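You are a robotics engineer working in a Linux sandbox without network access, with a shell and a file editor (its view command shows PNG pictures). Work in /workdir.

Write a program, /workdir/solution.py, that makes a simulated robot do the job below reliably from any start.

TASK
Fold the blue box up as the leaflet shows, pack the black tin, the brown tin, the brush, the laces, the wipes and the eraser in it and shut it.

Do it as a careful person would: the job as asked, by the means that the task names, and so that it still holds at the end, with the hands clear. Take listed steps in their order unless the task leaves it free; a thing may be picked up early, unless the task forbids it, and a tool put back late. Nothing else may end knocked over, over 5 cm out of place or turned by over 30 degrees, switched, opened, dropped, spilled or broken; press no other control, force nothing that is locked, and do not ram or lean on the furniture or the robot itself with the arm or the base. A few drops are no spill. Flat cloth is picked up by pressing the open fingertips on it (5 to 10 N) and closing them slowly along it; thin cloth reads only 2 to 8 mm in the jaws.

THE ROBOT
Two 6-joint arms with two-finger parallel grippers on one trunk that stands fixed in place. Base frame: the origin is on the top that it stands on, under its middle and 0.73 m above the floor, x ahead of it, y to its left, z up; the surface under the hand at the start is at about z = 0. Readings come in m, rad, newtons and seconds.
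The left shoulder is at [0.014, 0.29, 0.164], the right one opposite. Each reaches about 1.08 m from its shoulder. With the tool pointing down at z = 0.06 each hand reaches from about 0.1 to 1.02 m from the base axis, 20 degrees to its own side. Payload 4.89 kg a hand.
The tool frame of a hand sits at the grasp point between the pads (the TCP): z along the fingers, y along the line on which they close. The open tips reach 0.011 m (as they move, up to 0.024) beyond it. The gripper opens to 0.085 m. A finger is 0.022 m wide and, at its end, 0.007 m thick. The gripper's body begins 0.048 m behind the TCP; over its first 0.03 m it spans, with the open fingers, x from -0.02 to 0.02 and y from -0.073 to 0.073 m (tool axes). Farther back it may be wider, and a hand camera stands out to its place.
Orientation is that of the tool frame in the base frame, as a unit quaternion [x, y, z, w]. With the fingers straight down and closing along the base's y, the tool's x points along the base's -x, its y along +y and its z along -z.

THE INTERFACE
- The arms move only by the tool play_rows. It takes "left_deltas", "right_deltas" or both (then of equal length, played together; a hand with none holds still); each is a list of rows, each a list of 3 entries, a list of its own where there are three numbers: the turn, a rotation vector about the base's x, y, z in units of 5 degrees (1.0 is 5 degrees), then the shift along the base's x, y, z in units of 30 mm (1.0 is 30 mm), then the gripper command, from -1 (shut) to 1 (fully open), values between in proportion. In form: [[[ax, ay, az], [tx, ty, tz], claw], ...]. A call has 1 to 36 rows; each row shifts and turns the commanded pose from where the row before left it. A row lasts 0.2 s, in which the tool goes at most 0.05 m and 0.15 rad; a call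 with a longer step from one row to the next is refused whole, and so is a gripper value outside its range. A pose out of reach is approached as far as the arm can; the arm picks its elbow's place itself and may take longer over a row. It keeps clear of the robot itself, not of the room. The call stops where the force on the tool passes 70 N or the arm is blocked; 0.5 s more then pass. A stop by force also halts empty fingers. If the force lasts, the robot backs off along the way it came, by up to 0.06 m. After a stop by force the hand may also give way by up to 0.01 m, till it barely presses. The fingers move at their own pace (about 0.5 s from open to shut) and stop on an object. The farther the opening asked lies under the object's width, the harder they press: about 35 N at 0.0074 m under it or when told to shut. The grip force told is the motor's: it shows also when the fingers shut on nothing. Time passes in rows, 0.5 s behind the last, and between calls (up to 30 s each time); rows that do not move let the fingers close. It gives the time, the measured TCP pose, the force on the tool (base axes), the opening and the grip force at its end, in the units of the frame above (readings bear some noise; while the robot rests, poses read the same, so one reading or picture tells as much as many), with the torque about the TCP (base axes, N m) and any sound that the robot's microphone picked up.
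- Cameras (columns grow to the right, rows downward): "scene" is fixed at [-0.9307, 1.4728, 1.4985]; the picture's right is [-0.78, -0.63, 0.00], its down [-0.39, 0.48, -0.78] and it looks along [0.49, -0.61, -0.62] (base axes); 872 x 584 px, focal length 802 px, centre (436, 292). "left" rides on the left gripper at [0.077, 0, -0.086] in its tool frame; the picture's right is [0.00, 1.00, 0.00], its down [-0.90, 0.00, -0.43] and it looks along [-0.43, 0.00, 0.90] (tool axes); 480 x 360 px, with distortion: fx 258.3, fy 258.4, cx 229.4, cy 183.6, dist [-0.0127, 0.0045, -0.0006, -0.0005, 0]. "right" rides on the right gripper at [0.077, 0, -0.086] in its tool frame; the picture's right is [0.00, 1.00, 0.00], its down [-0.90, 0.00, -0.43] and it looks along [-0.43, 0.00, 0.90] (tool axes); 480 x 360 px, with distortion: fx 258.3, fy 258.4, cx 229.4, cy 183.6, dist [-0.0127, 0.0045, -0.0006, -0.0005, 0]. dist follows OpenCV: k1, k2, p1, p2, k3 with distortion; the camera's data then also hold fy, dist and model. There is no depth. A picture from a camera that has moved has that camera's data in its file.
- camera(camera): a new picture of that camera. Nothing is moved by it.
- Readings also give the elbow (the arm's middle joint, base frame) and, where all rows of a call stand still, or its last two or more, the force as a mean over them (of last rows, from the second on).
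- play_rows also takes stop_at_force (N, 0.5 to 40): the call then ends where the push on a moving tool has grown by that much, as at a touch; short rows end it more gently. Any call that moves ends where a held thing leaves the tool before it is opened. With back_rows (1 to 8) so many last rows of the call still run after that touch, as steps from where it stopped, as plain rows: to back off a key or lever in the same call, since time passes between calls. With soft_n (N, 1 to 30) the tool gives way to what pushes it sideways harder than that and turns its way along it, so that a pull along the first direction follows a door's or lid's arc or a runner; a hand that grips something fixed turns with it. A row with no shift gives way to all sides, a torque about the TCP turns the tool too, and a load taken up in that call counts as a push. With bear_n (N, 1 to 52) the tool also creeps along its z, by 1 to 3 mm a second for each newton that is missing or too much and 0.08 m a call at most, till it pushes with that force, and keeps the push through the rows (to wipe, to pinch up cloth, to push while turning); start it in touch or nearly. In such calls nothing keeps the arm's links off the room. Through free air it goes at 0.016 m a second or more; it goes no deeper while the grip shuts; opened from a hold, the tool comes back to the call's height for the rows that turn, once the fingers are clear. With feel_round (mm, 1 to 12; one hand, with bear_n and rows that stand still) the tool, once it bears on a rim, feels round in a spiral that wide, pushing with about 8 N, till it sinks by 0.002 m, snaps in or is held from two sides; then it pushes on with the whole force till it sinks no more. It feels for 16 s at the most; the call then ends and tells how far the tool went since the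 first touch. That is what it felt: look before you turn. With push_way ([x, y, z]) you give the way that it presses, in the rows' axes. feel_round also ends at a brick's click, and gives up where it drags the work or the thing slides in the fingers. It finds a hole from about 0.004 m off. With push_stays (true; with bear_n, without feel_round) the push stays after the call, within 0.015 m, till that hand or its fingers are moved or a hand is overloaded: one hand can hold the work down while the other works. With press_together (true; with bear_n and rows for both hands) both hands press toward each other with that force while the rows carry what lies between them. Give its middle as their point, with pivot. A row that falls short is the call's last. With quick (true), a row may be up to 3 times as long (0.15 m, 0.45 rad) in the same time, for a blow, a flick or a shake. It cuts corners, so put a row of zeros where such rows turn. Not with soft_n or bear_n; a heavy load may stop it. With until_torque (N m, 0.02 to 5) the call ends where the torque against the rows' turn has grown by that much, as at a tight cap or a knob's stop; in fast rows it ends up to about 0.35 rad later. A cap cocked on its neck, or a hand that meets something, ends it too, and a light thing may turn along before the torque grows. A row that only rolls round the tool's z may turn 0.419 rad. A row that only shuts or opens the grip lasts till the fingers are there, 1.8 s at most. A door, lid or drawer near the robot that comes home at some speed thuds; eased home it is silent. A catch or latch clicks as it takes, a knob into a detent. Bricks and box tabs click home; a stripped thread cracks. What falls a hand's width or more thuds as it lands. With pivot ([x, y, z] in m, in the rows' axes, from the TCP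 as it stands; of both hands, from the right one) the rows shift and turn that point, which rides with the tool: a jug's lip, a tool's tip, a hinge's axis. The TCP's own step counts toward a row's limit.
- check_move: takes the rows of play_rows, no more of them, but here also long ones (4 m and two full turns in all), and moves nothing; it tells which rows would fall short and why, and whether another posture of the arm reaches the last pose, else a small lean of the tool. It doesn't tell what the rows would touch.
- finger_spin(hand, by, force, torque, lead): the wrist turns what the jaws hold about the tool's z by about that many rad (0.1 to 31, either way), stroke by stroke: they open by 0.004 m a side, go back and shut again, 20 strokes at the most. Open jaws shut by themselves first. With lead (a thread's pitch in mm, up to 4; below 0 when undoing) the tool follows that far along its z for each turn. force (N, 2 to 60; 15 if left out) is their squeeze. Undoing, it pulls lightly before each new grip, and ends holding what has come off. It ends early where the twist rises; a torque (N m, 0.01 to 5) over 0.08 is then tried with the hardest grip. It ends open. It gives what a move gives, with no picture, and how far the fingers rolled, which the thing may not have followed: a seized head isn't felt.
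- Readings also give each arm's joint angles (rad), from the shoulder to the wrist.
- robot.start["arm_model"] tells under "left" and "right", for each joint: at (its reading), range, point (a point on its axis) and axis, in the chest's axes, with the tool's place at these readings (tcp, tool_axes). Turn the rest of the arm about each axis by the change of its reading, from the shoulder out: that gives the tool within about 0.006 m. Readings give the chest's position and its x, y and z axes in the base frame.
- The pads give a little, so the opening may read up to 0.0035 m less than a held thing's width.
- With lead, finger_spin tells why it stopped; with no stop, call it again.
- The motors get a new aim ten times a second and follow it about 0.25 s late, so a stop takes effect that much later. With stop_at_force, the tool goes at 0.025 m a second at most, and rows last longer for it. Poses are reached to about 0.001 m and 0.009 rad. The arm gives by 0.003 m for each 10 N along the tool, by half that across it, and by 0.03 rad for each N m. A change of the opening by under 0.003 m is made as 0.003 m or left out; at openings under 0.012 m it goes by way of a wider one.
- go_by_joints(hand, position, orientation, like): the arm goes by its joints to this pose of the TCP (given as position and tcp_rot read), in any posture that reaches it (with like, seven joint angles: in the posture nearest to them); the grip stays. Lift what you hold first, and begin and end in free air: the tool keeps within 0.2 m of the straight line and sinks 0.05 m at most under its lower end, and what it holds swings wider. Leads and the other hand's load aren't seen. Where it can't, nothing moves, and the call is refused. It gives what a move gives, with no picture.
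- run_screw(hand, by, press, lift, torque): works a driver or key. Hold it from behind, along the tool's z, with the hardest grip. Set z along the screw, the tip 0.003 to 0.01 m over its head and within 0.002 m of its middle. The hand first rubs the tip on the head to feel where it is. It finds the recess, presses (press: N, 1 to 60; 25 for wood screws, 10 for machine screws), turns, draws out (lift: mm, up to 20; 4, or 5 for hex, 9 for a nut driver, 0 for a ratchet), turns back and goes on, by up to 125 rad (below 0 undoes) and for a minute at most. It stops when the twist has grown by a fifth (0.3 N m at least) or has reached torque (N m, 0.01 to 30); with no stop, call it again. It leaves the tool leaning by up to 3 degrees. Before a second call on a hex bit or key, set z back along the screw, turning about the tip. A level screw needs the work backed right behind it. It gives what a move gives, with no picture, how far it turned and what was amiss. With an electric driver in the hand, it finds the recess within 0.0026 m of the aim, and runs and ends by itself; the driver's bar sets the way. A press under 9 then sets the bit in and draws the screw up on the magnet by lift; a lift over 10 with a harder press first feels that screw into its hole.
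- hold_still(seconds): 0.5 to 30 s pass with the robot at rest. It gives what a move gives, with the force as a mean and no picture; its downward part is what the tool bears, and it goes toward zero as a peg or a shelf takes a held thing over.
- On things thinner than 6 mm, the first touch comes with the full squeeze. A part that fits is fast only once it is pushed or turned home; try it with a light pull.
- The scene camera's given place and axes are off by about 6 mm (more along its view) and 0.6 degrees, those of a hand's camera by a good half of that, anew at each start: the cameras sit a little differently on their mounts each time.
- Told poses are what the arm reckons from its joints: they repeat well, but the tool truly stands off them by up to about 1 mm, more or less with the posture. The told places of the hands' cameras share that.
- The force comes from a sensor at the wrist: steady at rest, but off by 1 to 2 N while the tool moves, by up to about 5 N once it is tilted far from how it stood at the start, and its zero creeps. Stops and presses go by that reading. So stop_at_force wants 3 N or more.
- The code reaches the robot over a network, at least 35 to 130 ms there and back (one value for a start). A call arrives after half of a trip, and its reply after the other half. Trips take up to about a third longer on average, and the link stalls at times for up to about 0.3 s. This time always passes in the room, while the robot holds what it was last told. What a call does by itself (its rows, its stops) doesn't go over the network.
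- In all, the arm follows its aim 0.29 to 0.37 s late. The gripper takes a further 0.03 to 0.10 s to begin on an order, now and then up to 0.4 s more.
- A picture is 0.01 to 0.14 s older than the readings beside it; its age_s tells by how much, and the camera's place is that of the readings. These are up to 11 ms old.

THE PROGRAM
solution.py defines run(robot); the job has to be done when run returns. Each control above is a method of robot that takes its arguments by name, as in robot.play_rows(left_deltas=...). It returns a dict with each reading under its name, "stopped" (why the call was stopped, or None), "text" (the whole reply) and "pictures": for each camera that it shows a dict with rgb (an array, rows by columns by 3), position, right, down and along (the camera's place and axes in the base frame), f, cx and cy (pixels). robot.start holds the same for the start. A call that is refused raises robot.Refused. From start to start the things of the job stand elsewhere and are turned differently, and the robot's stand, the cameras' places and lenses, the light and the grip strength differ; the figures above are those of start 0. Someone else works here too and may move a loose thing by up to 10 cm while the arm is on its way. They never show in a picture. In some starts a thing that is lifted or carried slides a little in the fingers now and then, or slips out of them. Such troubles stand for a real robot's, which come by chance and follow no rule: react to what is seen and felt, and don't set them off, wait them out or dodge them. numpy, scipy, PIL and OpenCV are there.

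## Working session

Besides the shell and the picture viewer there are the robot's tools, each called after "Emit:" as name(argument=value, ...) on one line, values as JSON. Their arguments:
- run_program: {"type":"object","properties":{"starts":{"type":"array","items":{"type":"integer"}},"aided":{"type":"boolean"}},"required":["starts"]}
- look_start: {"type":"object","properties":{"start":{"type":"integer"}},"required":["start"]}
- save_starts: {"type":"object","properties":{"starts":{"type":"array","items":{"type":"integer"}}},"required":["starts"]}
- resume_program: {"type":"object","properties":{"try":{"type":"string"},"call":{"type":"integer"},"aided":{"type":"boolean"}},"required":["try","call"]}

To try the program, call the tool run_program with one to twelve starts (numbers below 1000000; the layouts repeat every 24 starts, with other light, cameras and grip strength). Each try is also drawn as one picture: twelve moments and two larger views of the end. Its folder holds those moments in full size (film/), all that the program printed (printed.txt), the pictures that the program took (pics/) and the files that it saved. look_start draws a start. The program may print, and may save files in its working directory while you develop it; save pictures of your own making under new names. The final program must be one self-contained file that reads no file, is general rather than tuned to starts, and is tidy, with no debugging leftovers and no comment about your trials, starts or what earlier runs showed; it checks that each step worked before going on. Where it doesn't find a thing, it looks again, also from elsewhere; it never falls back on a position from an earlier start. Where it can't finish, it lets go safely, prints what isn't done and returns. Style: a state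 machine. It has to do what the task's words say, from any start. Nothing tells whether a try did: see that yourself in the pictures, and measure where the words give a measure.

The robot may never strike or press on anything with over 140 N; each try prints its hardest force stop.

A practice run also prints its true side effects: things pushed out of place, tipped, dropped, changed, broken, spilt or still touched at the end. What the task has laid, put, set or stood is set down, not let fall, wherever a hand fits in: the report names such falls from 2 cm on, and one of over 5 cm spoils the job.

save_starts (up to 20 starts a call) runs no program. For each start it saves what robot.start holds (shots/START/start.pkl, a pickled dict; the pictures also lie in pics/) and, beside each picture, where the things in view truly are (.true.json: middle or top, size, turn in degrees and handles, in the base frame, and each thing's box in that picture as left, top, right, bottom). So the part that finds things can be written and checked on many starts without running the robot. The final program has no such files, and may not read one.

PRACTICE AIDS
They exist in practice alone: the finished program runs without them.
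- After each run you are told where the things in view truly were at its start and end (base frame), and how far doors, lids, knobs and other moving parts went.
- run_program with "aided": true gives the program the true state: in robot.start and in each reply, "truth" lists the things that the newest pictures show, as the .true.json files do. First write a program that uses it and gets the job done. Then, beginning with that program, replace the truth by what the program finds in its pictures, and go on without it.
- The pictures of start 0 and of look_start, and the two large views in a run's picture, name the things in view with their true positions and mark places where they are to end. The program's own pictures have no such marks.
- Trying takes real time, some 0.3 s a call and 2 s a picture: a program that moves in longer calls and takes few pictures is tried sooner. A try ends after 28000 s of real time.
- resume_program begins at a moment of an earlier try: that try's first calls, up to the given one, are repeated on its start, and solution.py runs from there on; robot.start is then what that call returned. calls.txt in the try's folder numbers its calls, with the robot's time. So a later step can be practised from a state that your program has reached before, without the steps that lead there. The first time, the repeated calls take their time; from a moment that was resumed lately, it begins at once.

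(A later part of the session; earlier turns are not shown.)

```bash
cd /workdir && cat src/f_cell.py src/g_job.py
```

```text
# ---------------------------------------------------------------------------------------------
# Moving about, looking and carrying.

TABLE = (-0.05, -0.58), (0.56, 0.45)
SURVEY = [("A", (0.13, 0.2), -90, 0.4, 10), ("B", (0.2, -0.15), 90, 0.42, 10), ("A", (0.27, 0.17), -180, 0.44, 5),
          ("B", (0.25, -0.38), 90, 0.46, 20), ("B", (0.15, 0.1), 0, 0.42, 25), ("B", (0.2, 0.05), 180, 0.4, 0)]
SEARCH = [("B", (0.33, -0.38), 90, 0.33), ("B", (0.16, -0.2), 0, 0.33), ("B", (0.36, -0.12), 0, 0.33),
          ("B", (0.03, -0.2), 90, 0.33), ("B", (0.24, -0.48), 45, 0.33)]


class Cell(Rig):
    """The robot among the things on the table."""

    def __init__(self, robot):
        super().__init__(robot)
        self.room = Room()
        self.mounts = {hand: np.zeros(6) for hand in "AB"}
        self.doubted = False

    def doubt(self, condition, complaint):
        """Complain of what a glance shows, unless a closer look has just been taken on its account."""
        self.doubted = not condition and not self.doubted
        self.require(not self.doubted, complaint)

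    def is_at(self, hand, pose):
        return self.aim[hand].apart(pose) < 0.007 and self.aim[hand].width == pose.width

    def travel(self, hand, goal, make_way=True):
        """Take a hand through free air to a pose."""
        if self.is_at(hand, goal):
            return
        room, start = self.room.but(barred=()), self.aim[hand].like(goal)
        still = self.aim[other(hand)]

        def gap_of(way, floor):
            steps = self.steps({hand: way}, 0.025, 12.0)
            return room.least_gap(steps[::3] + steps[1::3] + steps[2::3], floor, still)

        enough = min(0.012, room.gap(still, **{hand: start}), max(room.gap(still, **{hand: goal}), LEAST)) - 0.002
        ways = list(routes(hand, start, goal))
        for _ in range(4):
            way, gap = best_of(ways, gap_of, enough)
            if gap < min(enough - 0.004, LEAST):
                break
            if self.allows(hand, way):
                self.go(**{hand: way}, rest=1, carrying=room.load is not None)
                return self.sync(hand)
            ways = [w for w in ways if w is not way]
        if not make_way:
            raise NoWay(f"the {self.side[hand]} hand finds no free way", **{hand: goal})
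        self.step_aside(other(hand), self.steps({hand: ways[0]}, 0.05, 30.0), make_way=False)
        self.travel(hand, goal, make_way=False)

    def step_aside(self, hand, moments, make_way=True):
        """Take a hand to a rest that leaves room for the other hand's poses."""
        def gap_of(rest, _):
            return min(self.room.gap(poses[other(hand)], **{hand: rest}) for poses in moments)

        rests = [rest.but(width=self.aim[hand].width) for rest in RESTS[hand]]
        self.travel(hand, best_of(rests, gap_of, 0.03)[0], make_way)

    def approach(self, **poses):
        """Bring the hands to where a piece of work begins, and see that the box has stayed."""
        order = sorted(poses, key=lambda hand: -self.room.gap(self.aim[other(hand)], **{hand: poses[hand]}))
        for hands in (order, order[::-1], order):
            with suppress(NoWay):
                for hand in hands:
                    self.travel(hand, poses[hand])
            missed = {hand: pose for hand, pose in poses.items() if not self.is_at(hand, pose)}
            if not missed:
                return self.glance(order)
        raise NoWay("the hands are in each other's way", **missed)

    def glance(self, hands):
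        seen = locate_carton([self.picture(hand) for hand in hands], [self.room.carton])
        self.doubt(seen.apart(self.room.carton.place) < 0.011, "the box seems to have moved")

    def perform(self, work, gap):
        """Do a piece of work on the box."""
        box = self.room.carton.place
        self.require(gap > 0, "the hands have no room")
        moments = rehearse(work, box)
        for hand in "AB":
            if hand not in moments[-1]:
                self.step_aside(hand, moments)
        self.sounds = ""
        work(self, box)

    def picture(self, hand, level=0.0):
        """A view from where a hand is, of things that lie on a level."""
        picture = self.robot.camera(camera=self.side[hand])["pictures"][self.side[hand]]
        view = View(picture, self.mirror, hand, self.mounts[hand], robot_balls(self.aim, hand))
        view.position -= level * UP
        return view

    def look(self, hand, target, yaw, height, tilt=10.0):
        """A view of a point on the table, from about a direction and a height."""
        poses = [sighting(hand, (target[0] + x, target[1] + y), yaw + by, height + up, tilt + more)
                 for by in (0, 30, -30, 60, -60, 90, -90) for up in (0.0, 0.08)
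                 for x, y in ((0, 0), (0.04, 0), (0, -0.05), (0, 0.05), (0.04, -0.1), (0.04, 0.1)) for more in (0, 14, -14)]
        pose, _ = best_of(poses, lambda pose, _: min(self.room.gap(**{hand: pose}), sight_gap(hand, pose, target)), 0.02)
        self.step_aside(other(hand), [{hand: pose}])
        self.travel(hand, pose)
        return self.picture(hand)

    def survey(self):
        """Find the box, the leaflet and the items, and the cameras' errors along the way."""
        self.go(**{hand: self.aim[hand].at_height(0.38) for hand in "AB"})
        self.go(A=sighting("A", (0.22, 0.2), 0, 0.52, 22), B=sighting("B", (0.22, -0.2), 0, 0.52, 22), rest=1)
        for _ in range(2):
            views = [self.picture(hand) for hand in "AB"]
            carton = find_carton(views, Carton(Place(0.2, 0.0, 0.0)), range(-180, 180, 4), 0.36)
            if abs(carton.place.yaw) <= 90:
                break
            self.set_sides(not self.mirrored)
        self.room = Room(carton=carton)
        views += [self.look(*sight) for sight in SURVEY]
        carton, share = fit_carton(views, carton, calibrate=True)
        self.require(share > 0.5, "the box is not found")
        self.room = find_items(views, Room(find_leaflet(views), carton), KINDS, (-0.05, -0.5), (0.52, 0.14))

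    def search(self, names):
        """Find items: where they were last seen, or else round about there, or else in views of the whole table."""
        last = {name: place for name, place in self.room.items.items() if name in names}
        self.room, retry = self.room.without(*names), self.room.retry
        askew = 30 * (retry % 3)
        for name, place in last.items():
            if name not in self.room.fallen:
                seen = self.find_near(self.look("B", place.xy, 90 - askew, 0.27), name, place)
                self.room = self.room.having({name: seen} if seen else {})
        for name, place in last.items():
            if name not in self.room.items:
                views = [self.look("B", place.xy, yaw - askew, 0.3) for yaw in (0, 90, 180)]
                self.room = find_items(views, self.room, [name], place.xy - 0.13, place.xy + 0.13, 1.1, tumbled=True)
        missing = [name for name in names if name not in self.room.items]
        if missing:
            sights = SURVEY + SEARCH + [("B", self.room.carton.place.xy, 90, 0.33)]
            views = [self.look(hand, target, yaw - askew, *rest) for hand, target, yaw, *rest in sights]
            self.room = find_items(views, self.room, missing, *TABLE, 1 - 0.06 * retry, tumbled=True)
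        self.require(set(names) <= set(self.room.items), "an item is not found")

    def see_box(self, shapes, panel="floor", height=0.33):
        """Look at the box from both ends, with a panel well in view, and note where it lies. Gives the views.

        The first of the shapes is the one expected.
        """
        box, hinge = shapes[0].place, PANELS[panel].hinge[1]
        self.note_box(shapes[0])
        views = [self.look("A", box.at(0.0, max(0.12, hinge - 0.04)), box.yaw - 90, height),
                 self.look("B", box.at(0.0, min(-0.03, hinge + 0.02)), box.yaw + 90, height)]
        self.note_box(shapes[0].moved(locate_carton(views, shapes)))
        return views

    def note_box(self, carton):
        """Note the box's place; what lies in it has gone along."""
        old, new = self.room.carton.place, carton.place
        inside = {name: new.frame(*old.local(place.at(0, 0))[:2], place.yaw - old.yaw)
                  for name, place in self.room.items.items() if is_packed(self.room, name)}
        self.room = self.room.but(carton=carton).having(inside)

    def find_near(self, view, name, place):
        """Where an item lies that is expected at a place; None if it is not there."""
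        def near(spot):
            return find_items([view], self.room, [name], spot.xy - 0.03, spot.xy + 0.03, 0.7).items.get(name)

        seen = near(place)
        if seen and seen.apart(place, 0.0) > 0.02:
            seen = near(seen)
        return seen and replace(seen, yaw=place.yaw + (0.0 if KINDS[name].round else wrap(seen.yaw - place.yaw, 180)))

    def see_item(self, name, place):
        """Look for an item from where hand B hovers over it."""
        return self.find_near(self.picture("B", self.room.without(name).level(self.room.kinds[name], place)), name, place)

    def holds(self):
        grasp = self.room.load
        return grasp is not None and abs(self.opening("B") - grasp.span + 0.001) < 0.005

    def take(self, name, grasp):
        """Pick an item up; gives where it lay."""
        place = self.room.items[name]
        self.travel("B", grasp.around(place).backed(HOVER))
        seen = self.see_item(name, place)
        stayed = bool(seen) and seen.apart(place, 0.03) < 0.012
        self.doubt(stayed, "it seems to have moved")
        place = seen if stayed else place
        around = grasp.around(place).shifted(UP * self.room.without(name).level(grasp.kind, place))
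        if not self.allows("B", [around, around.shifted(UP * 0.04)]):
            raise NoWay("it is out of reach", B=around)
        self.go(B=around.backed(0.03))
        self.sync("B")
        self.go(B=around, step=0.005, guard=8)
        self.grip("B", grasp.span - 0.012)
        self.room = self.room.without(name).but(load=grasp)
        self.require(self.holds(), "it is not in the fingers")
        self.go(B=self.aim["B"].shifted(UP * 0.04), step=0.02, carrying=True)
        return place

    def put(self, name, place):
        """Set the carried item down, and see where it lies."""
        grasp = self.room.load
        level = self.room.level(grasp.kind, place)
        down = grasp.pose(place, level).opened(self.aim["B"].width)
        self.travel("B", down.shifted(UP * (0.07 if level else 0.04)))
        self.require(self.holds(), "it has slipped out")
        try:
            self.go(B=down, step=0.005, guard=6, carrying=True)
        except Bump:
            self.require(self.measured("B").point[2] - down.point[2] < 0.008, "something lies under it")
        self.require(self.holds(), "it has slipped out")
        self.grip("B", grasp.span + 0.005)
        self.room = self.room.but(load=None, fallen=self.room.fallen - {name}).having({name: place})
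        self.go(B=self.aim["B"].shifted(UP * HOVER), step=0.02)
        self.grip("B", min(OPEN, grasp.span + 0.03))
        seen = self.see_item(name, place)
        self.require(seen, "it is not seen where it was set down")
        self.room = self.room.having({name: seen})

    def carry(self, name, grasp, goal):
        """Take an item to a place. If it cannot be set down there it goes back; if it is lost, it lies about under the hand."""
        start = self.room.items[name]
        self.step_aside("A", [{"B": grasp.pose(start.toward(goal, part), HOVER)} for part in np.linspace(0, 1, 5)])
        try:
            start = self.take(name, grasp)
            self.put(name, goal)
        except Trouble:
            if self.holds():
                with suppress(Trouble):
                    self.go(B=self.aim["B"].at_height(ABOVE), carrying=True)
                    self.put(name, start)
            if self.room.load:
                under = Place(*self.aim["B"].point[:2], 0.0)
                self.room = self.room.having({name: under}).but(fallen=self.room.fallen | {name})
            raise

    def push(self, name, work, spot):
        """Push an item to about a spot, and see where it has gone."""
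        self.perform(work, ENOUGH)
        self.room = self.room.having({name: spot})
        self.search([name])

    def let_go_all(self):
        """Set down what is carried, loosen the fingers and take the hands up."""
        play = 0.012 if self.room.load else 0.05
        if self.holds():
            with suppress(Trouble):
                self.go(B=self.aim["B"].at_height(0.004), step=0.005, guard=6)
        self.room = self.room.but(load=None)
        self.wait(0.5)
        self.sync("A", "B")
        for hand in "AB":
            with suppress(Trouble):
                if self.opening(hand) > self.aim[hand].width + 0.001:
                    self.grip(hand, min(OPEN, self.opening(hand) + play))
                back = self.aim[hand].backed(0.03)
                if back.point[2] < 0.17:
                    self.go(**{hand: [back, back.at_height(max(back.point[2], 0.14))]}, step=0.015)


# ---------------------------------------------------------------------------------------------
# The job.

State = Enum("State", "SURVEY FIND PLAN DECIDE PARK SLIDE FOLD CHECK PACK RECOVER LEAVE GIVE_UP DONE")
TRIES = 7


class Job:
    """The state machine. Each state is the method of its name, and gives the next state."""

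    def __init__(self, robot):
        self.cell = Cell(robot)
        self.left = list(STEPS)
        self.course, self.sweep, self.far = {}, None, 0.0
        self.subject, self.failed = None, None
        self.failures, self.shifts = Counter(), Counter()

    def run(self):
        state = State.SURVEY
        while state is not State.DONE:
            try:
                state = getattr(self, state.name.lower())()
            except (Trouble, self.cell.robot.Refused) as trouble:
                print(f"{state.name.lower()} ({self.subject or 'start'}): {trouble}")
                if isinstance(trouble, NoWay):
                    self.cell.room = self.cell.room.but(barred=(*self.cell.room.barred, *trouble.poses.items()))
                self.failed = state
                self.failures[self.subject] += 1
                self.turn_to(self.subject)
                if state is State.GIVE_UP:
                    return
                state = State.RECOVER if self.failures[self.subject] < TRIES else State.GIVE_UP

    def turn_to(self, subject):
        self.subject = subject
        self.cell.room = self.cell.room.but(retry=self.failures[subject])

    def survey(self):
        self.cell.survey()
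        return State.FIND

    def find(self):
        """Look again for the items whose place is not known."""
        self.cell.search([name for name in KINDS if name not in self.cell.room.items])
        return State.PLAN

    def plan(self):
        room = self.cell.room
        self.course = itinerary(room, self.left)
        self.left = list(self.course)
        self.sweep = Sweep(room, self.course)
        self.far = self.far or table_reach(room)
        return State.DECIDE

    def decide(self):
        if not self.left:
            return State.LEAVE
        self.turn_to(self.left[0])
        room, goal = self.cell.room, self.course[self.subject].place
        if in_the_way(room, self.sweep, self.course):
            return State.PARK
        if room.carton.place.apart(goal) > 0.012 and drags(room.carton, goal):
            return State.SLIDE
        return State.PACK if self.subject in KINDS else State.FOLD

    def park(self):
        """Set an item aside. One that cannot be grasped is pushed to where it can, or its neighbours make room."""
        cell, names = self.cell, in_the_way(self.cell.room, self.sweep, self.course)
        aside = partial(parking, sweep=self.sweep, course=self.course)
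        for plan, act, candidates in ((aside, cell.carry, names), (nudging, cell.push, names),
                                      (partial(aside, crowded=names), cell.carry, neighbours(cell.room, names))):
            for name in candidates:
                self.turn_to(name)
                choice = self.shifts[name] < 2 * TRIES and plan(cell.room, name, self.far)
                if choice:
                    self.shifts[name] += 1
                    act(name, *choice)
                    return State.DECIDE
        self.turn_to(names[0])
        cell.require(cell.room.fallen, "there is no way to set it aside")
        cell.room = cell.room.but(fallen=frozenset())
        return State.DECIDE

    def slide(self):
        cell, goal = self.cell, self.course[self.subject].place
        carton = cell.room.carton
        cell.perform(*choose(cell.room.but(carton=None), drags(carton, goal), carton.place))
        cell.see_box([carton.moved(goal)])
        cell.require(cell.room.carton.place.apart(goal) < 0.012, "the box did not follow")
        return State.DECIDE

    def fold(self):
        room = self.cell.room
        self.cell.perform(*STEPS[self.subject].choice(room.without(*(n for n in KINDS if n not in self.left)), room.carton))
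        return State.CHECK

    def check(self):
        self.cell.require(self.is_folded(), "the fold has not stayed")
        return self.done()

    def is_folded(self):
        """Look whether the fold in hand stands, and note how the box is bent."""
        cell, angles = self.cell, STEPS[self.subject].angles
        before, panel = cell.room.carton, next(iter(angles))
        views = cell.see_box([before.bent(angles, part) for part in (1.0, 0.55, 0.1)], panel)
        seen = panel_angle(views, cell.room.carton, panel)
        if seen > angles[panel] - 11 - 2 * cell.room.retry:
            return True
        cell.note_box(before.moved(cell.room.carton.place).bent({panel: max(seen, 0.0)}))
        return False

    def pack(self):
        cell, name = self.cell, self.subject
        if not is_packed(cell.room, name):
            choice = packing(cell.room, name)
            cell.require(choice, "the hand has no room")
            cell.carry(name, *choice)
        cell.require(is_packed(cell.room, name), "it lies askew")
        return self.done()

    def done(self):
        self.left.remove(self.subject)
        del self.course[self.subject]
        return State.DECIDE

    def recover(self):
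        cell = self.cell
        cell.let_go_all()
        if not self.far:
            return State.SURVEY
        if self.failed is State.FOLD and self.is_folded():
            self.done()
        cell.see_box([cell.room.carton], height=0.4)
        cell.search([name for name in KINDS if name in self.left])
        if cell.room.retry >= TRIES - 2:
            cell.room = cell.room.but(fallen=frozenset())
        return State.PLAN

    def leave(self):
        for hand in "BA":
            self.cell.step_aside(hand, [{other(hand): RESTS[other(hand)][0]}])
        print("The box is folded, packed and shut.")
        return State.DONE

    def give_up(self):
        print("Not done:", ", ".join(self.left) or "taking the hands clear")
        self.cell.let_go_all()
        return State.DONE


def run(robot):
    Job(robot).run()
```

```bash
cd /workdir && cat src/e_sight.py
```

```text
# ---------------------------------------------------------------------------------------------
# Sight, with the two hand cameras.

LEAST_SHOWN = {"red": 0.45, "green": 0.45, "white": 0.55, "metal": 0.25, "wood": 0.38, "bristles": 0.42}
COLOURS = list(LEAST_SHOWN)
TINS = ("black tin", "brown tin")


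def robot_balls(aim, hand):
    """Balls that cover what a hand's camera can see of the robot."""
    pose = aim[hand]
    half = pose.width / 2
    finger = [(s * (half + 0.006), h, 0.0135) for s in (-1, 1) for h in (0.001, 0.01, 0.02, 0.032, 0.044)]
    finger += [(s * (a * half + b), h, r) for s in (-1, 1) for a, b, h, r in (
        (0.9, 0.018, 0.052, 0.018), (0.7, 0.032, 0.064, 0.019), (0.5, 0.043, 0.075, 0.02), (0.3, 0.052, 0.087, 0.022),
        (0.3, 0.016, 0.07, 0.02))]
    own = [(*(pose.tcp + pose.axes @ (0, y, pose.lever[2] - h)), r) for y, h, r in finger]
    fixed = [(ARM_BASE[0], s * ARM_BASE[1], z, r) for s in (-1, 1)
             for z, r in ((0.0, 0.079), (0.04, 0.075), (0.1, 0.07), (0.16, 0.07))]
    fixed += [(0, 0, 0.02, 0.056), (0, 0, 0.06, 0.04)] + [(x, 0, 0.1, 0.036) for x in np.arange(-0.11, 0.06, 0.027)]
    fixed += [(0, 0, z, 0.021) for z in np.arange(0.12, 0.5, 0.025)]
    arms = [arm_balls(h, aim[h])[0] + (0, 0, 0, 0.017) for h in "AB"]
    return np.concatenate([own, fixed, hand_balls(aim[other(hand)]), arms[0][:16], arms[1][:16],
                           arms["AB".index(other(hand))][16:]])


class View:
    """A picture, and the place that it was taken from.

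    mount is the camera's error on its mount: a shift (m) and a turn (degrees) in its own axes.
    """

    def __init__(self, picture, mirror, hand, mount, balls):
        self.hand, self.mount = hand, mount
        self.rgb = cv2.GaussianBlur(np.asarray(picture["rgb"], np.float32), (0, 0), 0.6)
        self.position = mirror @ picture["position"]
        self.axes = mirror @ np.array([picture["right"], picture["down"], picture["along"]]).T
        self.focal = np.array([picture["f"], picture.get("fy", picture["f"])])
        self.centre = np.array([picture["cx"], picture["cy"]])
        self.dist = picture.get("dist", np.zeros(5))
        self.clear = self.unhidden(balls)

    def unhidden(self, balls):
        rows, columns = self.rgb.shape[:2]
        pixels = np.stack(np.meshgrid(np.arange(1, columns, 3), np.arange(1, rows, 3)), axis=-1)
        rays = np.concatenate([(pixels - self.centre) / self.focal, np.ones((*pixels.shape[:2], 1))], axis=-1)
        rays /= np.linalg.norm(rays, axis=-1, keepdims=True)
        centres = (balls[:, :3] - self.position) @ self.axes
        tangents = np.sqrt(np.maximum((centres ** 2).sum(axis=1) - balls[:, 3] ** 2, 1e-9))
        clear = (rays @ centres.T < tangents).all(axis=-1).astype(np.float32)
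        clear = cv2.resize(clear, (columns, rows), interpolation=cv2.INTER_NEAREST)
        return cv2.erode(clear, np.ones((5, 5)), borderValue=0)

    def past(self, carton):
        """The same view, without what the box's walls hide of things on the table."""
        view = copy.copy(self)
        view.clear = self.clear.copy()
        for name in PANELS:
            corners = carton.corners(name)
            if corners[:, 2].max() > 0.03:
                pixels = self.project(np.maximum(corners, (-1.0, -1.0, 0.03)))
                cv2.fillPoly(view.clear, [np.int32(np.round(pixels))], 0.0)
        return view

    def project(self, points):
        """Pixels of points; those behind the camera come to lie far outside the picture."""
        local = ((points - self.position) @ self.axes - self.mount[:3]) @ rotation(self.mount[3:])
        depth = np.maximum(local[..., 2], 1e-3)
        x, y = local[..., 0] / depth, local[..., 1] / depth
        k1, k2, p1, p2, k3 = self.dist
        r2 = np.minimum(x * x + y * y, 1.6)
        gain = 1 + r2 * (k1 + r2 * (k2 + r2 * k3))
        near = r2 < 1.6
        u = x * gain + near * (2 * p1 * x * y + p2 * (r2 + 2 * x * x))
        v = y * gain + near * (2 * p2 * x * y + p1 * (r2 + 2 * y * y))
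        return np.clip(np.stack([u, v], axis=-1) * self.focal + self.centre, -2e4, 2e4)

    def cast(self, points, z=0.0):
        """Where points seem to lie on a level plane."""
        rays = points - self.position
        return self.position + rays * ((z - self.position[2]) / np.minimum(rays[..., 2:], -0.02))

    @cached_property
    def colours(self):
        """For each colour that matters, how much each pixel has it, from 0 to 1."""
        red, green, blue = cv2.split(self.rgb)
        warm, purple = contrast(red, blue), contrast(red, green) + contrast(blue, green)
        found = {"blue": ramp(-warm, 0.08, 0.2) * ramp(contrast(blue, green), 0.03, 0.09),
                 "red": ramp(purple, 0.05, 0.13) * ramp(warm, 0.05, 0.12), "green": ramp(-purple, 0.16, 0.24)}
        plain = (1 - found["blue"]) * (1 - found["red"]) * (1 - found["green"])
        found["white"] = plain * ramp(-warm, -0.19, -0.13) * ramp(green, 90, 140)
        found["wood"] = plain * ramp(warm, 0.06, 0.16) * ramp(green, 50, 80)
        found["bristles"] = plain * ramp(-green, -100, -70)
        found["metal"] = plain
        return found

    @cached_property
    def slopes(self):
        return edge_tensor(self.rgb)


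def contrast(a, b):
    return (a - b) / (a + b + 12)


def edge_tensor(rgb):
    """How fast the colour changes at each pixel: the squares along columns and rows, and their product."""
    tone = np.sqrt(rgb + 10)
    du, dv = (cv2.Sobel(tone, -1, *way, scale=1 / 8) for way in ((1, 0), (0, 1)))
    return np.stack([(du * du).sum(axis=-1), (dv * dv).sum(axis=-1), (du * dv).sum(axis=-1)], axis=-1)


def ramp(value, low, high):
    return np.clip((value - low) / (high - low), 0, 1).astype(np.float32)


def sample(image, pixels):
    """An image's values at pixels (any shape with a last axis of two); 0 outside."""
    grid = np.asarray(pixels, np.float32)
    values = cv2.remap(image, grid if grid.ndim == 3 else grid[:, None], None, cv2.INTER_LINEAR)
    return values if grid.ndim == 3 else values[:, 0]


class Grid:
    """Square cells over a part of the table: x down the rows, y along the columns."""

    def __init__(self, low, high, cell):
        self.low, self.cell = np.array(low), cell
        self.xy = np.stack(np.meshgrid(*(np.arange(a, b, cell) for a, b in zip(low, high)), indexing="ij"), axis=-1)

    def points(self, z):
        return np.concatenate([self.xy, np.full((*self.xy.shape[:2], 1), z)], axis=-1)

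    def cells(self, points):
        """The columns and rows of points."""
        return (points[..., 1::-1] - self.low[::-1]) / self.cell

    def stamp(self, polygons, radius):
        """A square image, of a radius in m, of polygons given about its middle."""
        half = math.ceil(radius / self.cell)
        image = np.zeros((2 * half + 1, 2 * half + 1), np.uint8)
        for polygon in polygons:
            cv2.fillPoly(image, [np.int32(np.round((np.array(polygon)[:, 1::-1] / self.cell + half) * 16))], 1, shift=4)
        return image.astype(np.float32)

    def peak(self, score):
        index = np.unravel_index(np.argmax(score), score.shape)
        return float(score[index]), self.xy[index]


def match(image, stamp):
    return cv2.filter2D(image, -1, stamp, borderType=cv2.BORDER_CONSTANT)


def find_carton(views, carton, turns, reach):
    """Roughly where the box lies, within a reach of the given one and turned by one of the turns."""
    middle = carton.place.xy
    grid = Grid(middle - reach - 0.42, middle + reach + 0.42, 0.006)
    signs = []
    for view in views:
        pixels = view.project(grid.points(CARD))
        signs.append((2 * sample(view.colours["blue"], pixels) - 1) * sample(view.clear, pixels))
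    within = np.abs(grid.xy - middle).max(axis=-1) <= reach
    best = (-np.inf, None)
    for by in turns:
        turned = carton.moved(replace(carton.place, yaw=carton.place.yaw + by))
        score = 0.0
        for view, sign in zip(views, signs):
            shape = grid.stamp([view.cast(turned.corners(name), CARD)[:, :2] - middle for name in PANELS], 0.42)
            score = score + match(sign, 2 * shape - cv2.dilate(shape, np.ones((9, 9))))
        value, (x, y) = grid.peak(np.where(within, score, -np.inf))
        best = max(best, (value, Place(x, y, turned.place.yaw)), key=lambda pair: pair[0])
    return carton.moved(best[1])


def silhouette(view, carton):
    """An image of the card's faces as a camera should see them, and each panel's face height."""
    image = np.zeros(view.clear.shape, np.uint8)
    faces = {}
    for name, (axes, origin) in carton.frames.items():
        faces[name] = CARD if (view.position - origin) @ axes[:, 2] > 0 else 0.0
        for z in {faces[name], CARD / 2}:
            cv2.fillPoly(image, [np.int32(np.round(view.project(carton.corners(name, z)) * 16))], 1, shift=4)
    return image.astype(np.float32), faces


def outline_marks(name, spacing=0.005):
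    """Points along a panel's outline in its flat coordinates, and the outward normals there."""
    outline = np.array(PANELS[name].outline)
    following = np.roll(outline, -1, axis=0)
    sense = np.sign((outline[:, 0] * following[:, 1] - outline[:, 1] * following[:, 0]).sum())
    marks = []
    for a, b in zip(outline, following):
        length = np.linalg.norm(b - a)
        if length > 0.012:
            normal = sense * np.array([b[1] - a[1], a[0] - b[0]]) / length
            marks += [(*(a + (b - a) * t / length), *normal)
                      for t in np.linspace(0.004, length - 0.004, round(length / spacing))]
    return np.array(marks)


MARKS = {name: outline_marks(name) for name in PANELS}


def mark_pixels(view, carton, faces, shift=(0.0, 0.0)):
    """Pixels of all outline marks, shifted along their normals and their tangents."""
    points = []
    for name, marks in MARKS.items():
        axes, origin = carton.frames[name]
        flat = marks[:, :2] + shift[0] * marks[:, 2:] + shift[1] * marks[:, :1:-1] * (-1, 1)
        points.append(np.c_[flat, np.full(len(flat), faces[name])] @ axes.T + origin)
    return view.project(np.concatenate(points))


def mark_lines(view, carton, faces):
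    """Pixels of all outline marks, and the outline's outward normals there."""
    pixels = mark_pixels(view, carton, faces)
    tangents = mark_pixels(view, carton, faces, (0.0, 0.001)) - pixels
    normals = tangents[:, ::-1] * (1, -1) / (np.linalg.norm(tangents, axis=1, keepdims=True) + 1e-9)
    inward = ((mark_pixels(view, carton, faces, (0.001, 0.0)) - pixels) * normals).sum(axis=1) < 0
    return pixels, np.where(inward[:, None], -normals, normals)


def card_edges(view, carton, search):
    """Where the card's edge is seen, within search pixels of the marks on its silhouette.

    Gives the panels' faces, and for the marks: which were looked for, which were found, the edge's
    pixels and its normals.
    """
    image, faces = silhouette(view, carton)
    pixels, normals = mark_lines(view, carton, faces)
    offsets = np.arange(-search - 3, search + 3.1, 0.5)
    lines = pixels[:, None] + offsets[:, None] * normals[:, None]
    model = sample(image, lines)
    sought = ((sample(view.clear, lines).min(axis=1) > 0.5) & (model[:, (offsets > 2.4) & (offsets < 6)].max(axis=1) < 0.5)
              & (model[:, (offsets < -0.9) & (offsets > -4)].min(axis=1) > 0.5))
    tint, blue = sample(view.rgb[..., 2] - view.rgb[..., 0], lines), sample(view.colours["blue"], lines)
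    fall = tint[:, 4:-8] - tint[:, 8:-4]
    edge = (blue[:, 2:-10] > 0.6) & (blue[:, 10:-2] < 0.3)
    at = np.clip(np.argmax(fall * edge / (1 + np.abs(offsets[6:-6]) / (2 * search)), axis=1), 1, fall.shape[1] - 2)
    every = np.arange(len(at))
    before, top, after = fall[every, at - 1], fall[every, at], fall[every, at + 1]
    fine = np.clip(0.5 * (before - after) / np.minimum(before - 2 * top + after, -1e-3), -1, 1)
    found = sought & edge[every, at] & (top > 12)
    return faces, sought, found, pixels + (offsets[6 + at] + 0.5 * fine)[:, None] * normals, normals


def fit_carton(views, carton, loose=(), calibrate=False):
    """Fit the box's place, the loose panels' angles and, if asked, the cameras' mounts to the views.

    Gives the box and the share of its outline that is seen where it should be.
    """
    mounts = list({view.hand: view.mount for view in views}.values()) if calibrate else []
    start = np.r_[carton.place.x, carton.place.y, carton.place.yaw, [carton.angle(name) for name in loose],
                  *mounts]
    spread = np.r_[0.03, 0.03, 10.0, [3.0] * len(loose), ([0.003] * 3 + [0.35] * 3) * len(mounts)]

    def apply(values):
        for mount, part in zip(mounts, values[3 + len(loose):].reshape(-1, 6)):
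            mount[:] = part
        return carton.moved(Place(*values[:3])).bent(dict(zip(loose, values[3:])))

    values = start.copy()
    for search in (12, 8, 5, 3, 3):
        edges = [card_edges(view, apply(values), search) for view in views]

        def misses(trial):
            model = apply(trial)
            return np.concatenate([((mark_pixels(view, model, faces) - seen) * normals).sum(axis=1)[found]
                                   for view, (faces, _, found, seen, normals) in zip(views, edges)])

        miss = misses(values)
        slopes = np.array([(misses(values + 0.01 * row) - miss) / 0.01 for row in np.diag(spread)]).T
        step = np.zeros(len(values))
        for scale in np.geomspace(search, max(0.5, search / 6), 5):
            weights = 0.5 / (1 + ((miss + slopes @ step) / scale) ** 2) ** 2
            step = -np.linalg.solve(slopes.T * weights @ slopes + np.eye(len(values)),
                                    slopes.T * weights @ miss + (values - start) / spread)
        values = values + step * spread
    fitting = (np.abs(misses(values)) < 1.5).sum()
    return apply(values), fitting / max(40, sum(sought.sum() for _, sought, *_ in edges))


def mismatch(views, carton):
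    """By how many pixels the box's silhouette differs from what is blue."""
    return sum((view.clear * np.abs(silhouette(view, carton)[0] - view.colours["blue"])).sum() for view in views)


def locate_carton(views, shapes):
    """Where the box lies, if it is bent like one of some shapes and about where they are, or has been moved."""
    def fitted(carton):
        return fit_carton(views, carton, [name for name in ("far side", "near side") if carton.angle(name) > 60])[0]

    moved = [find_carton(views, shape, range(-60, 61, 4), 0.13) for shape in shapes[::2]]
    return min(map(fitted, shapes + moved), key=partial(mismatch, views)).place


def panel_angle(views, carton, name):
    """How far a panel is turned up: the angle at which its edges show best and the box covers what is blue."""
    chosen = np.concatenate([np.full(len(marks), panel == name) for panel, marks in MARKS.items()])
    middles = dict.fromkeys(PANELS, CARD / 2)

    def fitness(angle):
        model, seen, sought = carton.bent({name: angle}), 0.0, 20.0
        for view in views:
            pixels, normals = (part[chosen] for part in mark_lines(view, model, middles))
            lines = pixels[:, None] + np.array([-3.5, -0.8, 0.0, 0.8, 3.5])[:, None] * normals[:, None]
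            blue, clear = sample(view.colours["blue"], lines), sample(view.clear, lines).min(axis=1) > 0.5
            seen += (clear * np.maximum(blue[:, ::4].max(axis=1) - blue[:, 1:4].min(axis=1), 0)).sum()
            sought += clear.sum()
        return seen / sought - mismatch(views, model) / 1500

    angles = np.arange(-8.0, 121.0, 2.0)
    return float(angles[2 + np.argmax(np.convolve([fitness(angle) for angle in angles], (1, 2, 3, 2, 1), "valid"))])


class TopView:
    """The views blended on the plane of the items' tops: edges by direction, and colours."""

    def __init__(self, views, grid, height):
        self.grid = grid
        seen, edges, colours = 0.0, 0.0, {}
        for view in views:
            pixels = view.project(grid.points(height))
            clear = cv2.erode(sample(view.clear, pixels), np.ones((3, 3)))
            yy, xx, xy = cv2.split(edge_tensor(cv2.GaussianBlur(sample(view.rgb, pixels), (0, 0), 0.7)))
            edges = edges + np.array([xx - yy, 2 * xy]) * clear / (xx + yy + 0.12)
            seen = seen + clear
            for name, image in view.colours.items():
                colours[name] = colours.get(name, 0.0) + sample(image, pixels) * clear
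        self.edges = np.float32(edges / np.maximum(seen + 0.3, 1.3) * 1.3)
        self.colours = {name: image / np.maximum(seen, 0.5) for name, image in colours.items()}

    def guesses(self, kind, allowed, count=3):
        """The likeliest places of an item among the allowed cells."""
        grid, (points, normals) = self.grid, kind.marks
        radius = kind.length / 2 + 0.008
        turns = [0] if kind.round else range(-90, 90, 6)
        scores = []
        for yaw in turns:
            outline, ways = points @ turn(yaw).T, normals @ turn(yaw).T
            inside = grid.stamp([0.85 * outline], radius)
            stamps = np.zeros((2, *inside.shape), np.float32)
            rows, columns = np.round(outline[:, :2].T / grid.cell).astype(int) + len(inside) // 2
            np.add.at(stamps, (0, rows, columns), ways[:, 0] ** 2 - ways[:, 1] ** 2)
            np.add.at(stamps, (1, rows, columns), 2 * ways[:, 0] * ways[:, 1])
            edge = sum(map(match, self.edges, stamps)) / len(points)
            scores.append(edge * kind.likeness(match(self.colours[kind.colour], inside / inside.sum())))
        score, places = np.max(scores, axis=0) * allowed, []
        for _ in range(count):
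            index = np.unravel_index(np.argmax(score), score.shape)
            places.append(Place(*grid.xy[index], turns[np.argmax([s[index] for s in scores])]))
            score = score * (np.linalg.norm(grid.xy - grid.xy[index], axis=-1) > 0.008)
        return places


def item_edges(view, kind, places):
    """How clearly the marks of an item's outline show at each place (rows of x, y, yaw), and which are in view."""
    points, normals = kind.marks
    turns = np.array([turn(yaw) for yaw in places[:, 2]])
    points = np.einsum("pij,mj->pmi", turns, points) + (places * (1, 1, 0) + UP * kind.height)[:, None]
    normals = np.einsum("pij,mj->pmi", turns, normals)
    seen = sample(view.clear, view.project(points)) > 0.5
    if kind.round:
        ring, inner, outer = (np.sqrt(sample(view.rgb, view.project(points + by * normals)).mean(axis=-1) + 10)
                              for by in (0.0, -0.0025, 0.0025))
        return seen * np.maximum(ring - (inner + outer) / 2, 0), seen

    def across(marks):
        pixels = view.project(marks)
        u, v = np.moveaxis(view.project(marks + 0.001 * np.cross(UP, normals)) - pixels, -1, 0)
        uu, vv, uv = np.moveaxis(sample(view.slopes, pixels), -1, 0)
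        return np.sqrt(np.abs(v * v * uu + u * u * vv - 2 * u * v * uv) / (u * u + v * v + 1e-9))

    facing = ((view.position - points) * normals).sum(axis=-1) > 0
    return seen * (across(points) + 0.5 * facing * across(points * (1, 1, 0))), seen


def fit_item(views, kind, place):
    """Fit an item's place to the views. Gives the place, and how well its outline shows there, from 0 to 1."""
    best = np.array([place.x, place.y, place.yaw])
    shifts, spins = (sorted(range(-most, most + 1), key=abs) for most in ((4, 0) if kind.round else (2, 1)))
    pattern = np.array(list(itertools.product(shifts, shifts, spins)), float)
    for size in (0.0015, 0.0007, 0.0004):
        places = best + pattern * (size, size, size * 1500)
        strength, seen = np.array([item_edges(view, kind, places) for view in views]).swapaxes(0, 1)
        index = np.argmax((strength / (strength + 1.5)).sum(axis=(0, 2)))
        best = places[index]
    shown = (strength / (strength + 0.3)).sum(axis=0)[index] / np.maximum(seen.sum(axis=0)[index], 1)
    return Place(*best), float(np.sort(shown)[:len(shown) // 2].mean())


def rated(views, top, kind, guess):
    """How well an item's outline and colour show near a guess (1: just well enough), and the place that fits best."""
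    place, shown = fit_item(views, kind, guess)
    inside = place.at(0, 0) + 0.7 * kind.marks[0] @ turn(place.yaw).T
    colour = sample(top.colours[kind.colour], top.grid.cells(inside)).mean()
    return shown * kind.likeness(colour) / LEAST_SHOWN[kind.colour], place


def warmth(views, place):
    """How brown a tin's label is, in the view with the least glare."""
    kind, most = KINDS[TINS[0]], -1.0
    points = place.at(0.0, 0.0, kind.height) + np.concatenate([part * kind.marks[0] for part in (0.3, 0.55, 0.75)])
    for view in views:
        pixels = view.project(points)
        if sample(view.clear, pixels).min() > 0.5:
            red, _, blue = np.median(sample(view.rgb, pixels), axis=0)
            most = max(most, contrast(red, blue))
    return most


def find_items(views, room, names, low, high, strictness=1.0, tumbled=False):
    """The room with those named items that are seen between two corners, clear of its other things.

    An item is looked for as it last lay, or else in all the ways that it can lie.
    """
    views = [view.past(room.carton) for view in views]
    grid = Grid(np.subtract(low, 0.05), np.add(high, 0.05), 0.0025)
    top = cache(partial(TopView, views, grid))
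    within = ((grid.xy > low) & (grid.xy < high)).all(axis=-1)
    room = room.without(*names)
    for name in sorted(names, key=lambda name: COLOURS.index(KINDS[name].colour)):
        free = room.but(carton=None).distance(grid.points(0.01).reshape(-1, 3)).reshape(within.shape) > 0.01
        fits = []
        for kind in KINDS[name].ways_to_lie() if tumbled else [room.kinds[name]]:
            plane = top(round(kind.height, 2))
            fits += [(*rated(views, plane, kind, guess), kind) for guess in plane.guesses(kind, within & free)]
        score, place, kind = max(fits, key=lambda fit: fit[0])
        if score > strictness:
            room = room.having({name: place}).but(kinds={**room.kinds, name: kind})
    if set(TINS) <= set(names):
        tins = sorted((room.items[name] for name in TINS if name in room.items), key=partial(warmth, views))
        lone_brown = len(tins) == 1 and warmth(views, tins[0]) > 0.165
        room = room.without(*TINS).having(dict(zip(TINS[::-1] if lone_brown else TINS, tins)))
    return room


def find_leaflet(views):
    """The leaflet's place, by the white line of its foot; None where there is none."""
    grid = Grid((-0.35, -0.45), (0.7, 0.7), 0.003)
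    paper, seen = 0.0, 0.0
    for view in views:
        pixels = view.project(grid.points(0.0))
        paper = paper + sample(view.colours["white"] * view.clear, pixels)
        seen = seen + sample(view.clear, pixels)
    paper = (2 * paper - seen) / np.maximum(seen, 1.0)
    best = (0.3, None)
    for yaw in itertools.chain(range(-30, 31), range(150, 211)):
        def strip(near, half):
            return grid.stamp([np.array([(near, -half, 0), (0.008, -half, 0), (0.008, half, 0), (near, half, 0)])
                               @ turn(yaw).T], 0.25)
        foot, about = strip(0.0015, LEAFLET_HALF), strip(-0.008, LEAFLET_HALF + 0.025)
        behind = (grid.xy[..., 0] < 0.1) == (yaw > 90)
        value, (x, y) = grid.peak(match(paper, (2 * foot - about) / about.sum()) * behind)
        best = max(best, (value, Place(x, y, yaw)), key=lambda pair: pair[0])
    return best[1]
```

```bash
cd /workdir && cat dev/log.py dev/build.py; cat dev/sim.py; cat /tmp/sim_a.txt /tmp/sim_b.txt
```

```text
# ---------------------------------------------------------------- logging wrappers (dev)
import time as _t
import sys as _sys, builtins as _b
LOG=[]; STOP_AFTER=None; TRACE=[]
def tr(*a,**k): TRACE.append(' '.join(map(str,a)))
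def print(*a,**k): tr(*a); _b.print(*[str(x)[:150] for x in a])
class Spy:
    def __init__(s,robot): s.r=robot; s.start=robot.start; s.Refused=robot.Refused; s.n=0; s.T={}; s.now={}; s.last={}; s.t=0; s.note(robot.start)
    def note(s,r):
        if r.get('truth'):
            s.now={x['name']:x for x in r['truth'] if x['name']!='leaflet' or abs(x['centre'][1])<.6}; s.T.update(s.now)
        if 't' in r: s.t=r['t']
    def __getattr__(s,k):
        f=getattr(s.r,k)
        def g(**kw):
            r=f(**kw); s.n+=1; s.note(r)
            if k in('play_rows','hold_still'):
                fr=_sys._getframe(1); ch=[]
                while fr and len(ch)<2:
                    if fr.f_code.co_name not in('go','wait','grip','bear','g'): ch.append('%s:%d'%(fr.f_code.co_name,fr.f_lineno))
                    fr=fr.f_back
                c=JOB.cell; old=c.reply; c.reply=r; o=[]; part=_sys._getframe(1).f_locals.get('part')
                for h in 'AB':
                    mv=part and h in part[-1]
                    if mv or np.linalg.norm(c.force(h))>4:
                        keep_=c.aim[h]
                        if mv: c.aim[h]=part[-1][h]
                        a=c.aim[h]; m=c.measured(h); c.aim[h]=keep_
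                        o.append('%s%s(%.0f %.0f %.1f y%.0f l%.0f w%.0f) d(%.1f %.1f %.1f) F(%.0f %.0f %.0f) w%.1f'%(h,'' if mv else '*',*np.array(a.point)*1e3,a.yaw,np.linalg.norm(a.lean),a.width*1e3,*(m.point-a.point)*1e3,*c.force(h),c.opening(h)*1e3))
                c.reply=old
                for n,t in s.T.items():
                    if 'now' in t and n.startswith('blue') and abs(t['now']-s.last.get(n,0))>.9: s.last[n]=t['now']; o.append('%s:%.0f'%(SHORT.get(n[9:],''.join(k[0] for k in n[9:].split()).upper()),t['now']))
                b=s.T.get('blue box')
                if b and np.abs(np.subtract(b['centre'],s.last.get('c',0))).max()>.0015: s.last['c']=b['centre']; o.append('box %.0f %.0f %.0f'%(b['centre'][0]*1e3,b['centre'][1]*1e3*c.mirror[1,1],b['centre'][2]*1e3))
                tr('  ',s.n,ch[0].split(':')[0][:9],len(part) if part else '',*o,r.get('heard') or '')
                if r.get('stopped') or 'reach' in r['text']: tr('      !',' / '.join(l for l in r['text'].split('\n') if ':' not in l[:22] or 'reach' in l or 'stop' in l)[:330])
            if k=='check_move' and 'fall short' in r['text']: tr('      ?',s.n,r['text'][:260])
            return r
        return g
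_pic=Cell.picture
def picture(self,hand,level=0.0):
    v=_pic(self,hand,level); v.truth=dict(self.robot.T); v.now=list(self.robot.now); return v
Cell.picture=picture
def pack_view(v): return dict(hand=v.hand,mount=v.mount.copy(),rgb=np.uint8(v.rgb+.5),position=v.position,axes=v.axes,focal=v.focal,centre=v.centre,dist=v.dist,clear=v.clear>.5)
def plain(c): return (tuple(map(float,astuple(c.place))),dict(c.angles))
def boxerr(cell,c):
    if 'blue box' not in cell.robot.T: return ''
    cell.T=cell.robot.T; t=truebox(cell); return 'err(%.1f %.1f %.1f)'%((c.place.x-t.x)*1e3,(c.place.y-t.y)*1e3,wrap(c.place.yaw-t.yaw))
def keep(kind,cell,views,expected):
    LOG.append(dict(kind=kind,subject=JOB.subject,views=[pack_view(v) for v in views],truth=dict(cell.robot.T),expected=plain(expected),mirrored=cell.mirrored,items={n:astuple(p) for n,p in cell.room.items.items()}))
_see=Cell.see_box
def see_box(self,shapes,*a,**k):
    r=_see(self,shapes,*a,**k); keep('look',self,r,shapes[0]); c=self.room.carton
    tr('    look %.0f,%.0f,%.1f'%(c.place.x*1e3,c.place.y*1e3,c.place.yaw),boxerr(self,c),'|',angs(self.robot.T).split(' ',4)[-1]); return r
Cell.see_box=see_box
FIT=[]; _loc=locate_carton
def locate_carton(views,*a,**k):
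    r=_loc(views,*a,**k); FIT[:]=[(r,views)]; return r
_gl=Cell.glance
def glance(self,hands):
    try: _gl(self,hands)
    finally:
        keep('glance',self,FIT[-1][1],self.room.carton); tr('    glance apart %.1f'%(FIT[-1][0].apart(self.room.carton.place)*1e3))
Cell.glance=glance
_pa=panel_angle
def panel_angle(v,c,n):
    r=_pa(v,c,n); tr('    angle',n,r); return r
_fi=find_items
def find_items(views,room,names,*a,**k):
    SC.clear(); r=_fi(views,room,names,*a,**k)
    if len(views)>1 and JOB.far: keep('search',JOB.cell,views,room.carton); tr('    wide',names,np.round(SC,2),{n:(np.round(astuple(p),3),r.kinds[n].height) for n,p in r.items.items() if n in names})
    return r
SC=[]; _rated=rated
def rated(*a):
    r=_rated(*a); SC.append(r[0]); return r
_si=Cell.find_near
def find_near(self,view,name,place):
    SC.clear(); r=_si(self,view,name,place); sc=max(SC); r or keep('miss '+name,self,[view],self.room.carton); self.T=self.robot.T; t=trueitems(self).get(name)
    tr('    see',name,'score %.2f'%sc,r and 'off(%.1f %.1f %.1f)'%((r.x-place.x)*1e3,(r.y-place.y)*1e3,r.yaw-place.yaw),r and t and 'err(%.1f %.1f %.1f)'%((r.x-t.x)*1e3,(r.y-t.y)*1e3,0 if 'tin' in name else wrap(r.yaw-t.yaw,180))); return r
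Cell.find_near=find_near
def traced(name):
    f=getattr(Job,name)
    def g(self):
        if name not in('decide','check'): tr('[%d t%.0f]'%(self.cell.robot.n,self.cell.robot.t),name,self.subject or '',flush=True)
        r=f(self)
        if name=='survey':
            c=self.cell; c.T=c.robot.T; T=trueitems(c)
            tr('    box',boxerr(c,c.room.carton),'leaflet',c.room.leaflet and np.round(astuple(c.room.leaflet),3),{n:round(float(np.hypot(p.x-T[n].x,p.y-T[n].y))*1e3) if n in T else '' for n,p in c.room.items.items()})
        if name=='decide':
            c=self.cell; SAVED[c.robot.n]=dict(left=list(self.left),far=self.far,mirrored=c.mirrored,mounts={h:m.copy() for h,m in c.mounts.items()},leaflet=c.room.leaflet and astuple(c.room.leaflet),carton=plain(c.room.carton),items={n:astuple(p) for n,p in c.room.items.items()},widths={h:p.width for h,p in c.aim.items()})
            if STOP_AFTER and STOP_AFTER not in self.left: return State.DONE
        return r
    setattr(Job,name,g)
SAVED={}; RESUME=None
for _s in State:
    if _s is not State.DONE: traced(_s.name.lower())
def run(robot):
    global JOB
    JOB=Job(Spy(robot))
    if RESUME:
        n,d=RESUME; c=JOB.cell; c.robot.n=n; c.set_sides(d['mirrored']); c.mounts={h:np.array(m) for h,m in d['mounts'].items()}; JOB.left=d['left']; JOB.far=d['far']
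        c.aim={h:p.opened(d['widths'][h]) for h,p in c.aim.items()}
        c.room=Room(d['leaflet'] and Place(*d['leaflet']),Carton(Place(*d['carton'][0]),d['carton'][1]),{n:Place(*p) for n,p in d['items'].items()}); Job.survey=lambda self: State.PLAN
    try: JOB.run()
    finally:
        pickle.dump(SAVED,open('saved.pkl','wb')); open('trace.txt','w').write('\n'.join(TRACE))
        if LOG and JOB.cell.robot.T: pickle.dump(LOG,open('log.pkl','wb'))
import glob,sys,types
def load(*extra):
    src=''.join(open(f).read() for f in sorted(glob.glob('/workdir/src/*.py')))+''.join(open('/workdir/dev/'+e).read() for e in extra)
    open('/tmp/built.py','w').write(src)
    m=types.ModuleType('sol'); sys.modules['sol']=m; exec(compile(src,'/tmp/built.py','exec'),m.__dict__); return m
if __name__=='__main__':
    load(*sys.argv[1:]); open('/workdir/solution.py','w').write(open('/tmp/built.py').read())
"""offline dry run of the whole job on a kinematic stand-in (vision replaced by expectation)"""
import sys,time; sys.path.insert(0,'/workdir/dev')
import build,data,fake,numpy as np
S=build.load('dbg.py')
def dry(s,verbose=False):
    r=data.R(data.survey(s)[1]); rob=fake.Fake(None); job=S.Job(rob); c=job.cell
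    def measured(h): return c.aim[h] if getattr(c,'on',0) else S.Rig.measured(c,h)
    c.measured=measured; c.on=1
    c.picture=lambda *a,**k:None; c.glance=lambda *a:None
    req=c.require
    c.require=lambda cond,why,*a: req(cond,why) if any(k in why for k in('free way','room','no way')) else None
    def survey():
        c.go(**{h:c.aim[h].at_height(.38) for h in 'AB'}); c.go(A=S.sighting('A',(.22,.2),0,.52,22),B=S.sighting('B',(.22,-.2),0,.52,22))
        c.room=S.Room(carton=S.Carton(S.truebox(r)))
        for v in S.SURVEY: c.look(*v)
        c.room=S.Room(S.trueleaflet(r),c.room.carton,S.trueitems(r))
        if verbose: c.see_box([c.room.carton],height=.4)
    c.survey=survey
    tr=c.travel
    def travel(hand,goal,make_way=True):
        st=c.aim[hand].like(goal); o=c.aim[S.other(hand)]
        try: return tr(hand,goal,make_way)
        except S.Trouble:
            P=lambda p:'(%.3f %.3f %.3f y%.0f l%.0f w%.3f)'%(*p.point,p.yaw,np.linalg.norm(p.lean),p.width)
            still={S.other(hand):o}; keep=c.aim; c.aim={hand:st,**still}
            res=[(c.room.least_gap(c.steps({hand:w},.025,12.),-1,o),w) for w in S.routes(hand,st,goal)]; g,w=max(res,key=lambda r:r[0])
            print('   ',hand,P(st),P(goal),'other',P(o),'load',bool(c.room.load),'ends %.4f %.4f best %.4f'%(c.room.gap(o,**{hand:st}),c.room.gap(**{hand:goal}),g),S.why(c.room,[{**m,**still} for m in c.steps({hand:w},.025,12.)]))
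            c.aim=keep; raise
    c.travel=travel
    S.fit_carton=lambda v,e,*a,**k:(e,1.0); S.locate_carton=lambda v,sh:sh[0].place
    c.find_near=lambda v,n,p:p; S.panel_angle=lambda v,k,n:k.angle(n); c.holds=lambda:c.room.load is not None
    job.recover=lambda:S.State.DONE
    P=[]; pf=c.perform
    def perform(w,g):
        P.append('%s%s%.0f'%(w.func.__name__[:1] if w.func.__name__!='drag_box' else 'D',w.keywords.get('hand',''),g*1e3)); return pf(w,g)
    c.perform=perform
    t=time.time(); job.run(); print(s,' '.join(P),dict(job.shifts) and sum(job.shifts.values()),'left',job.left[:1],'calls',rob.calls,'rows',rob.n,'%.0fs'%(time.time()-t),flush=True)
for s in eval(sys.argv[1]): dry(s,True)
```

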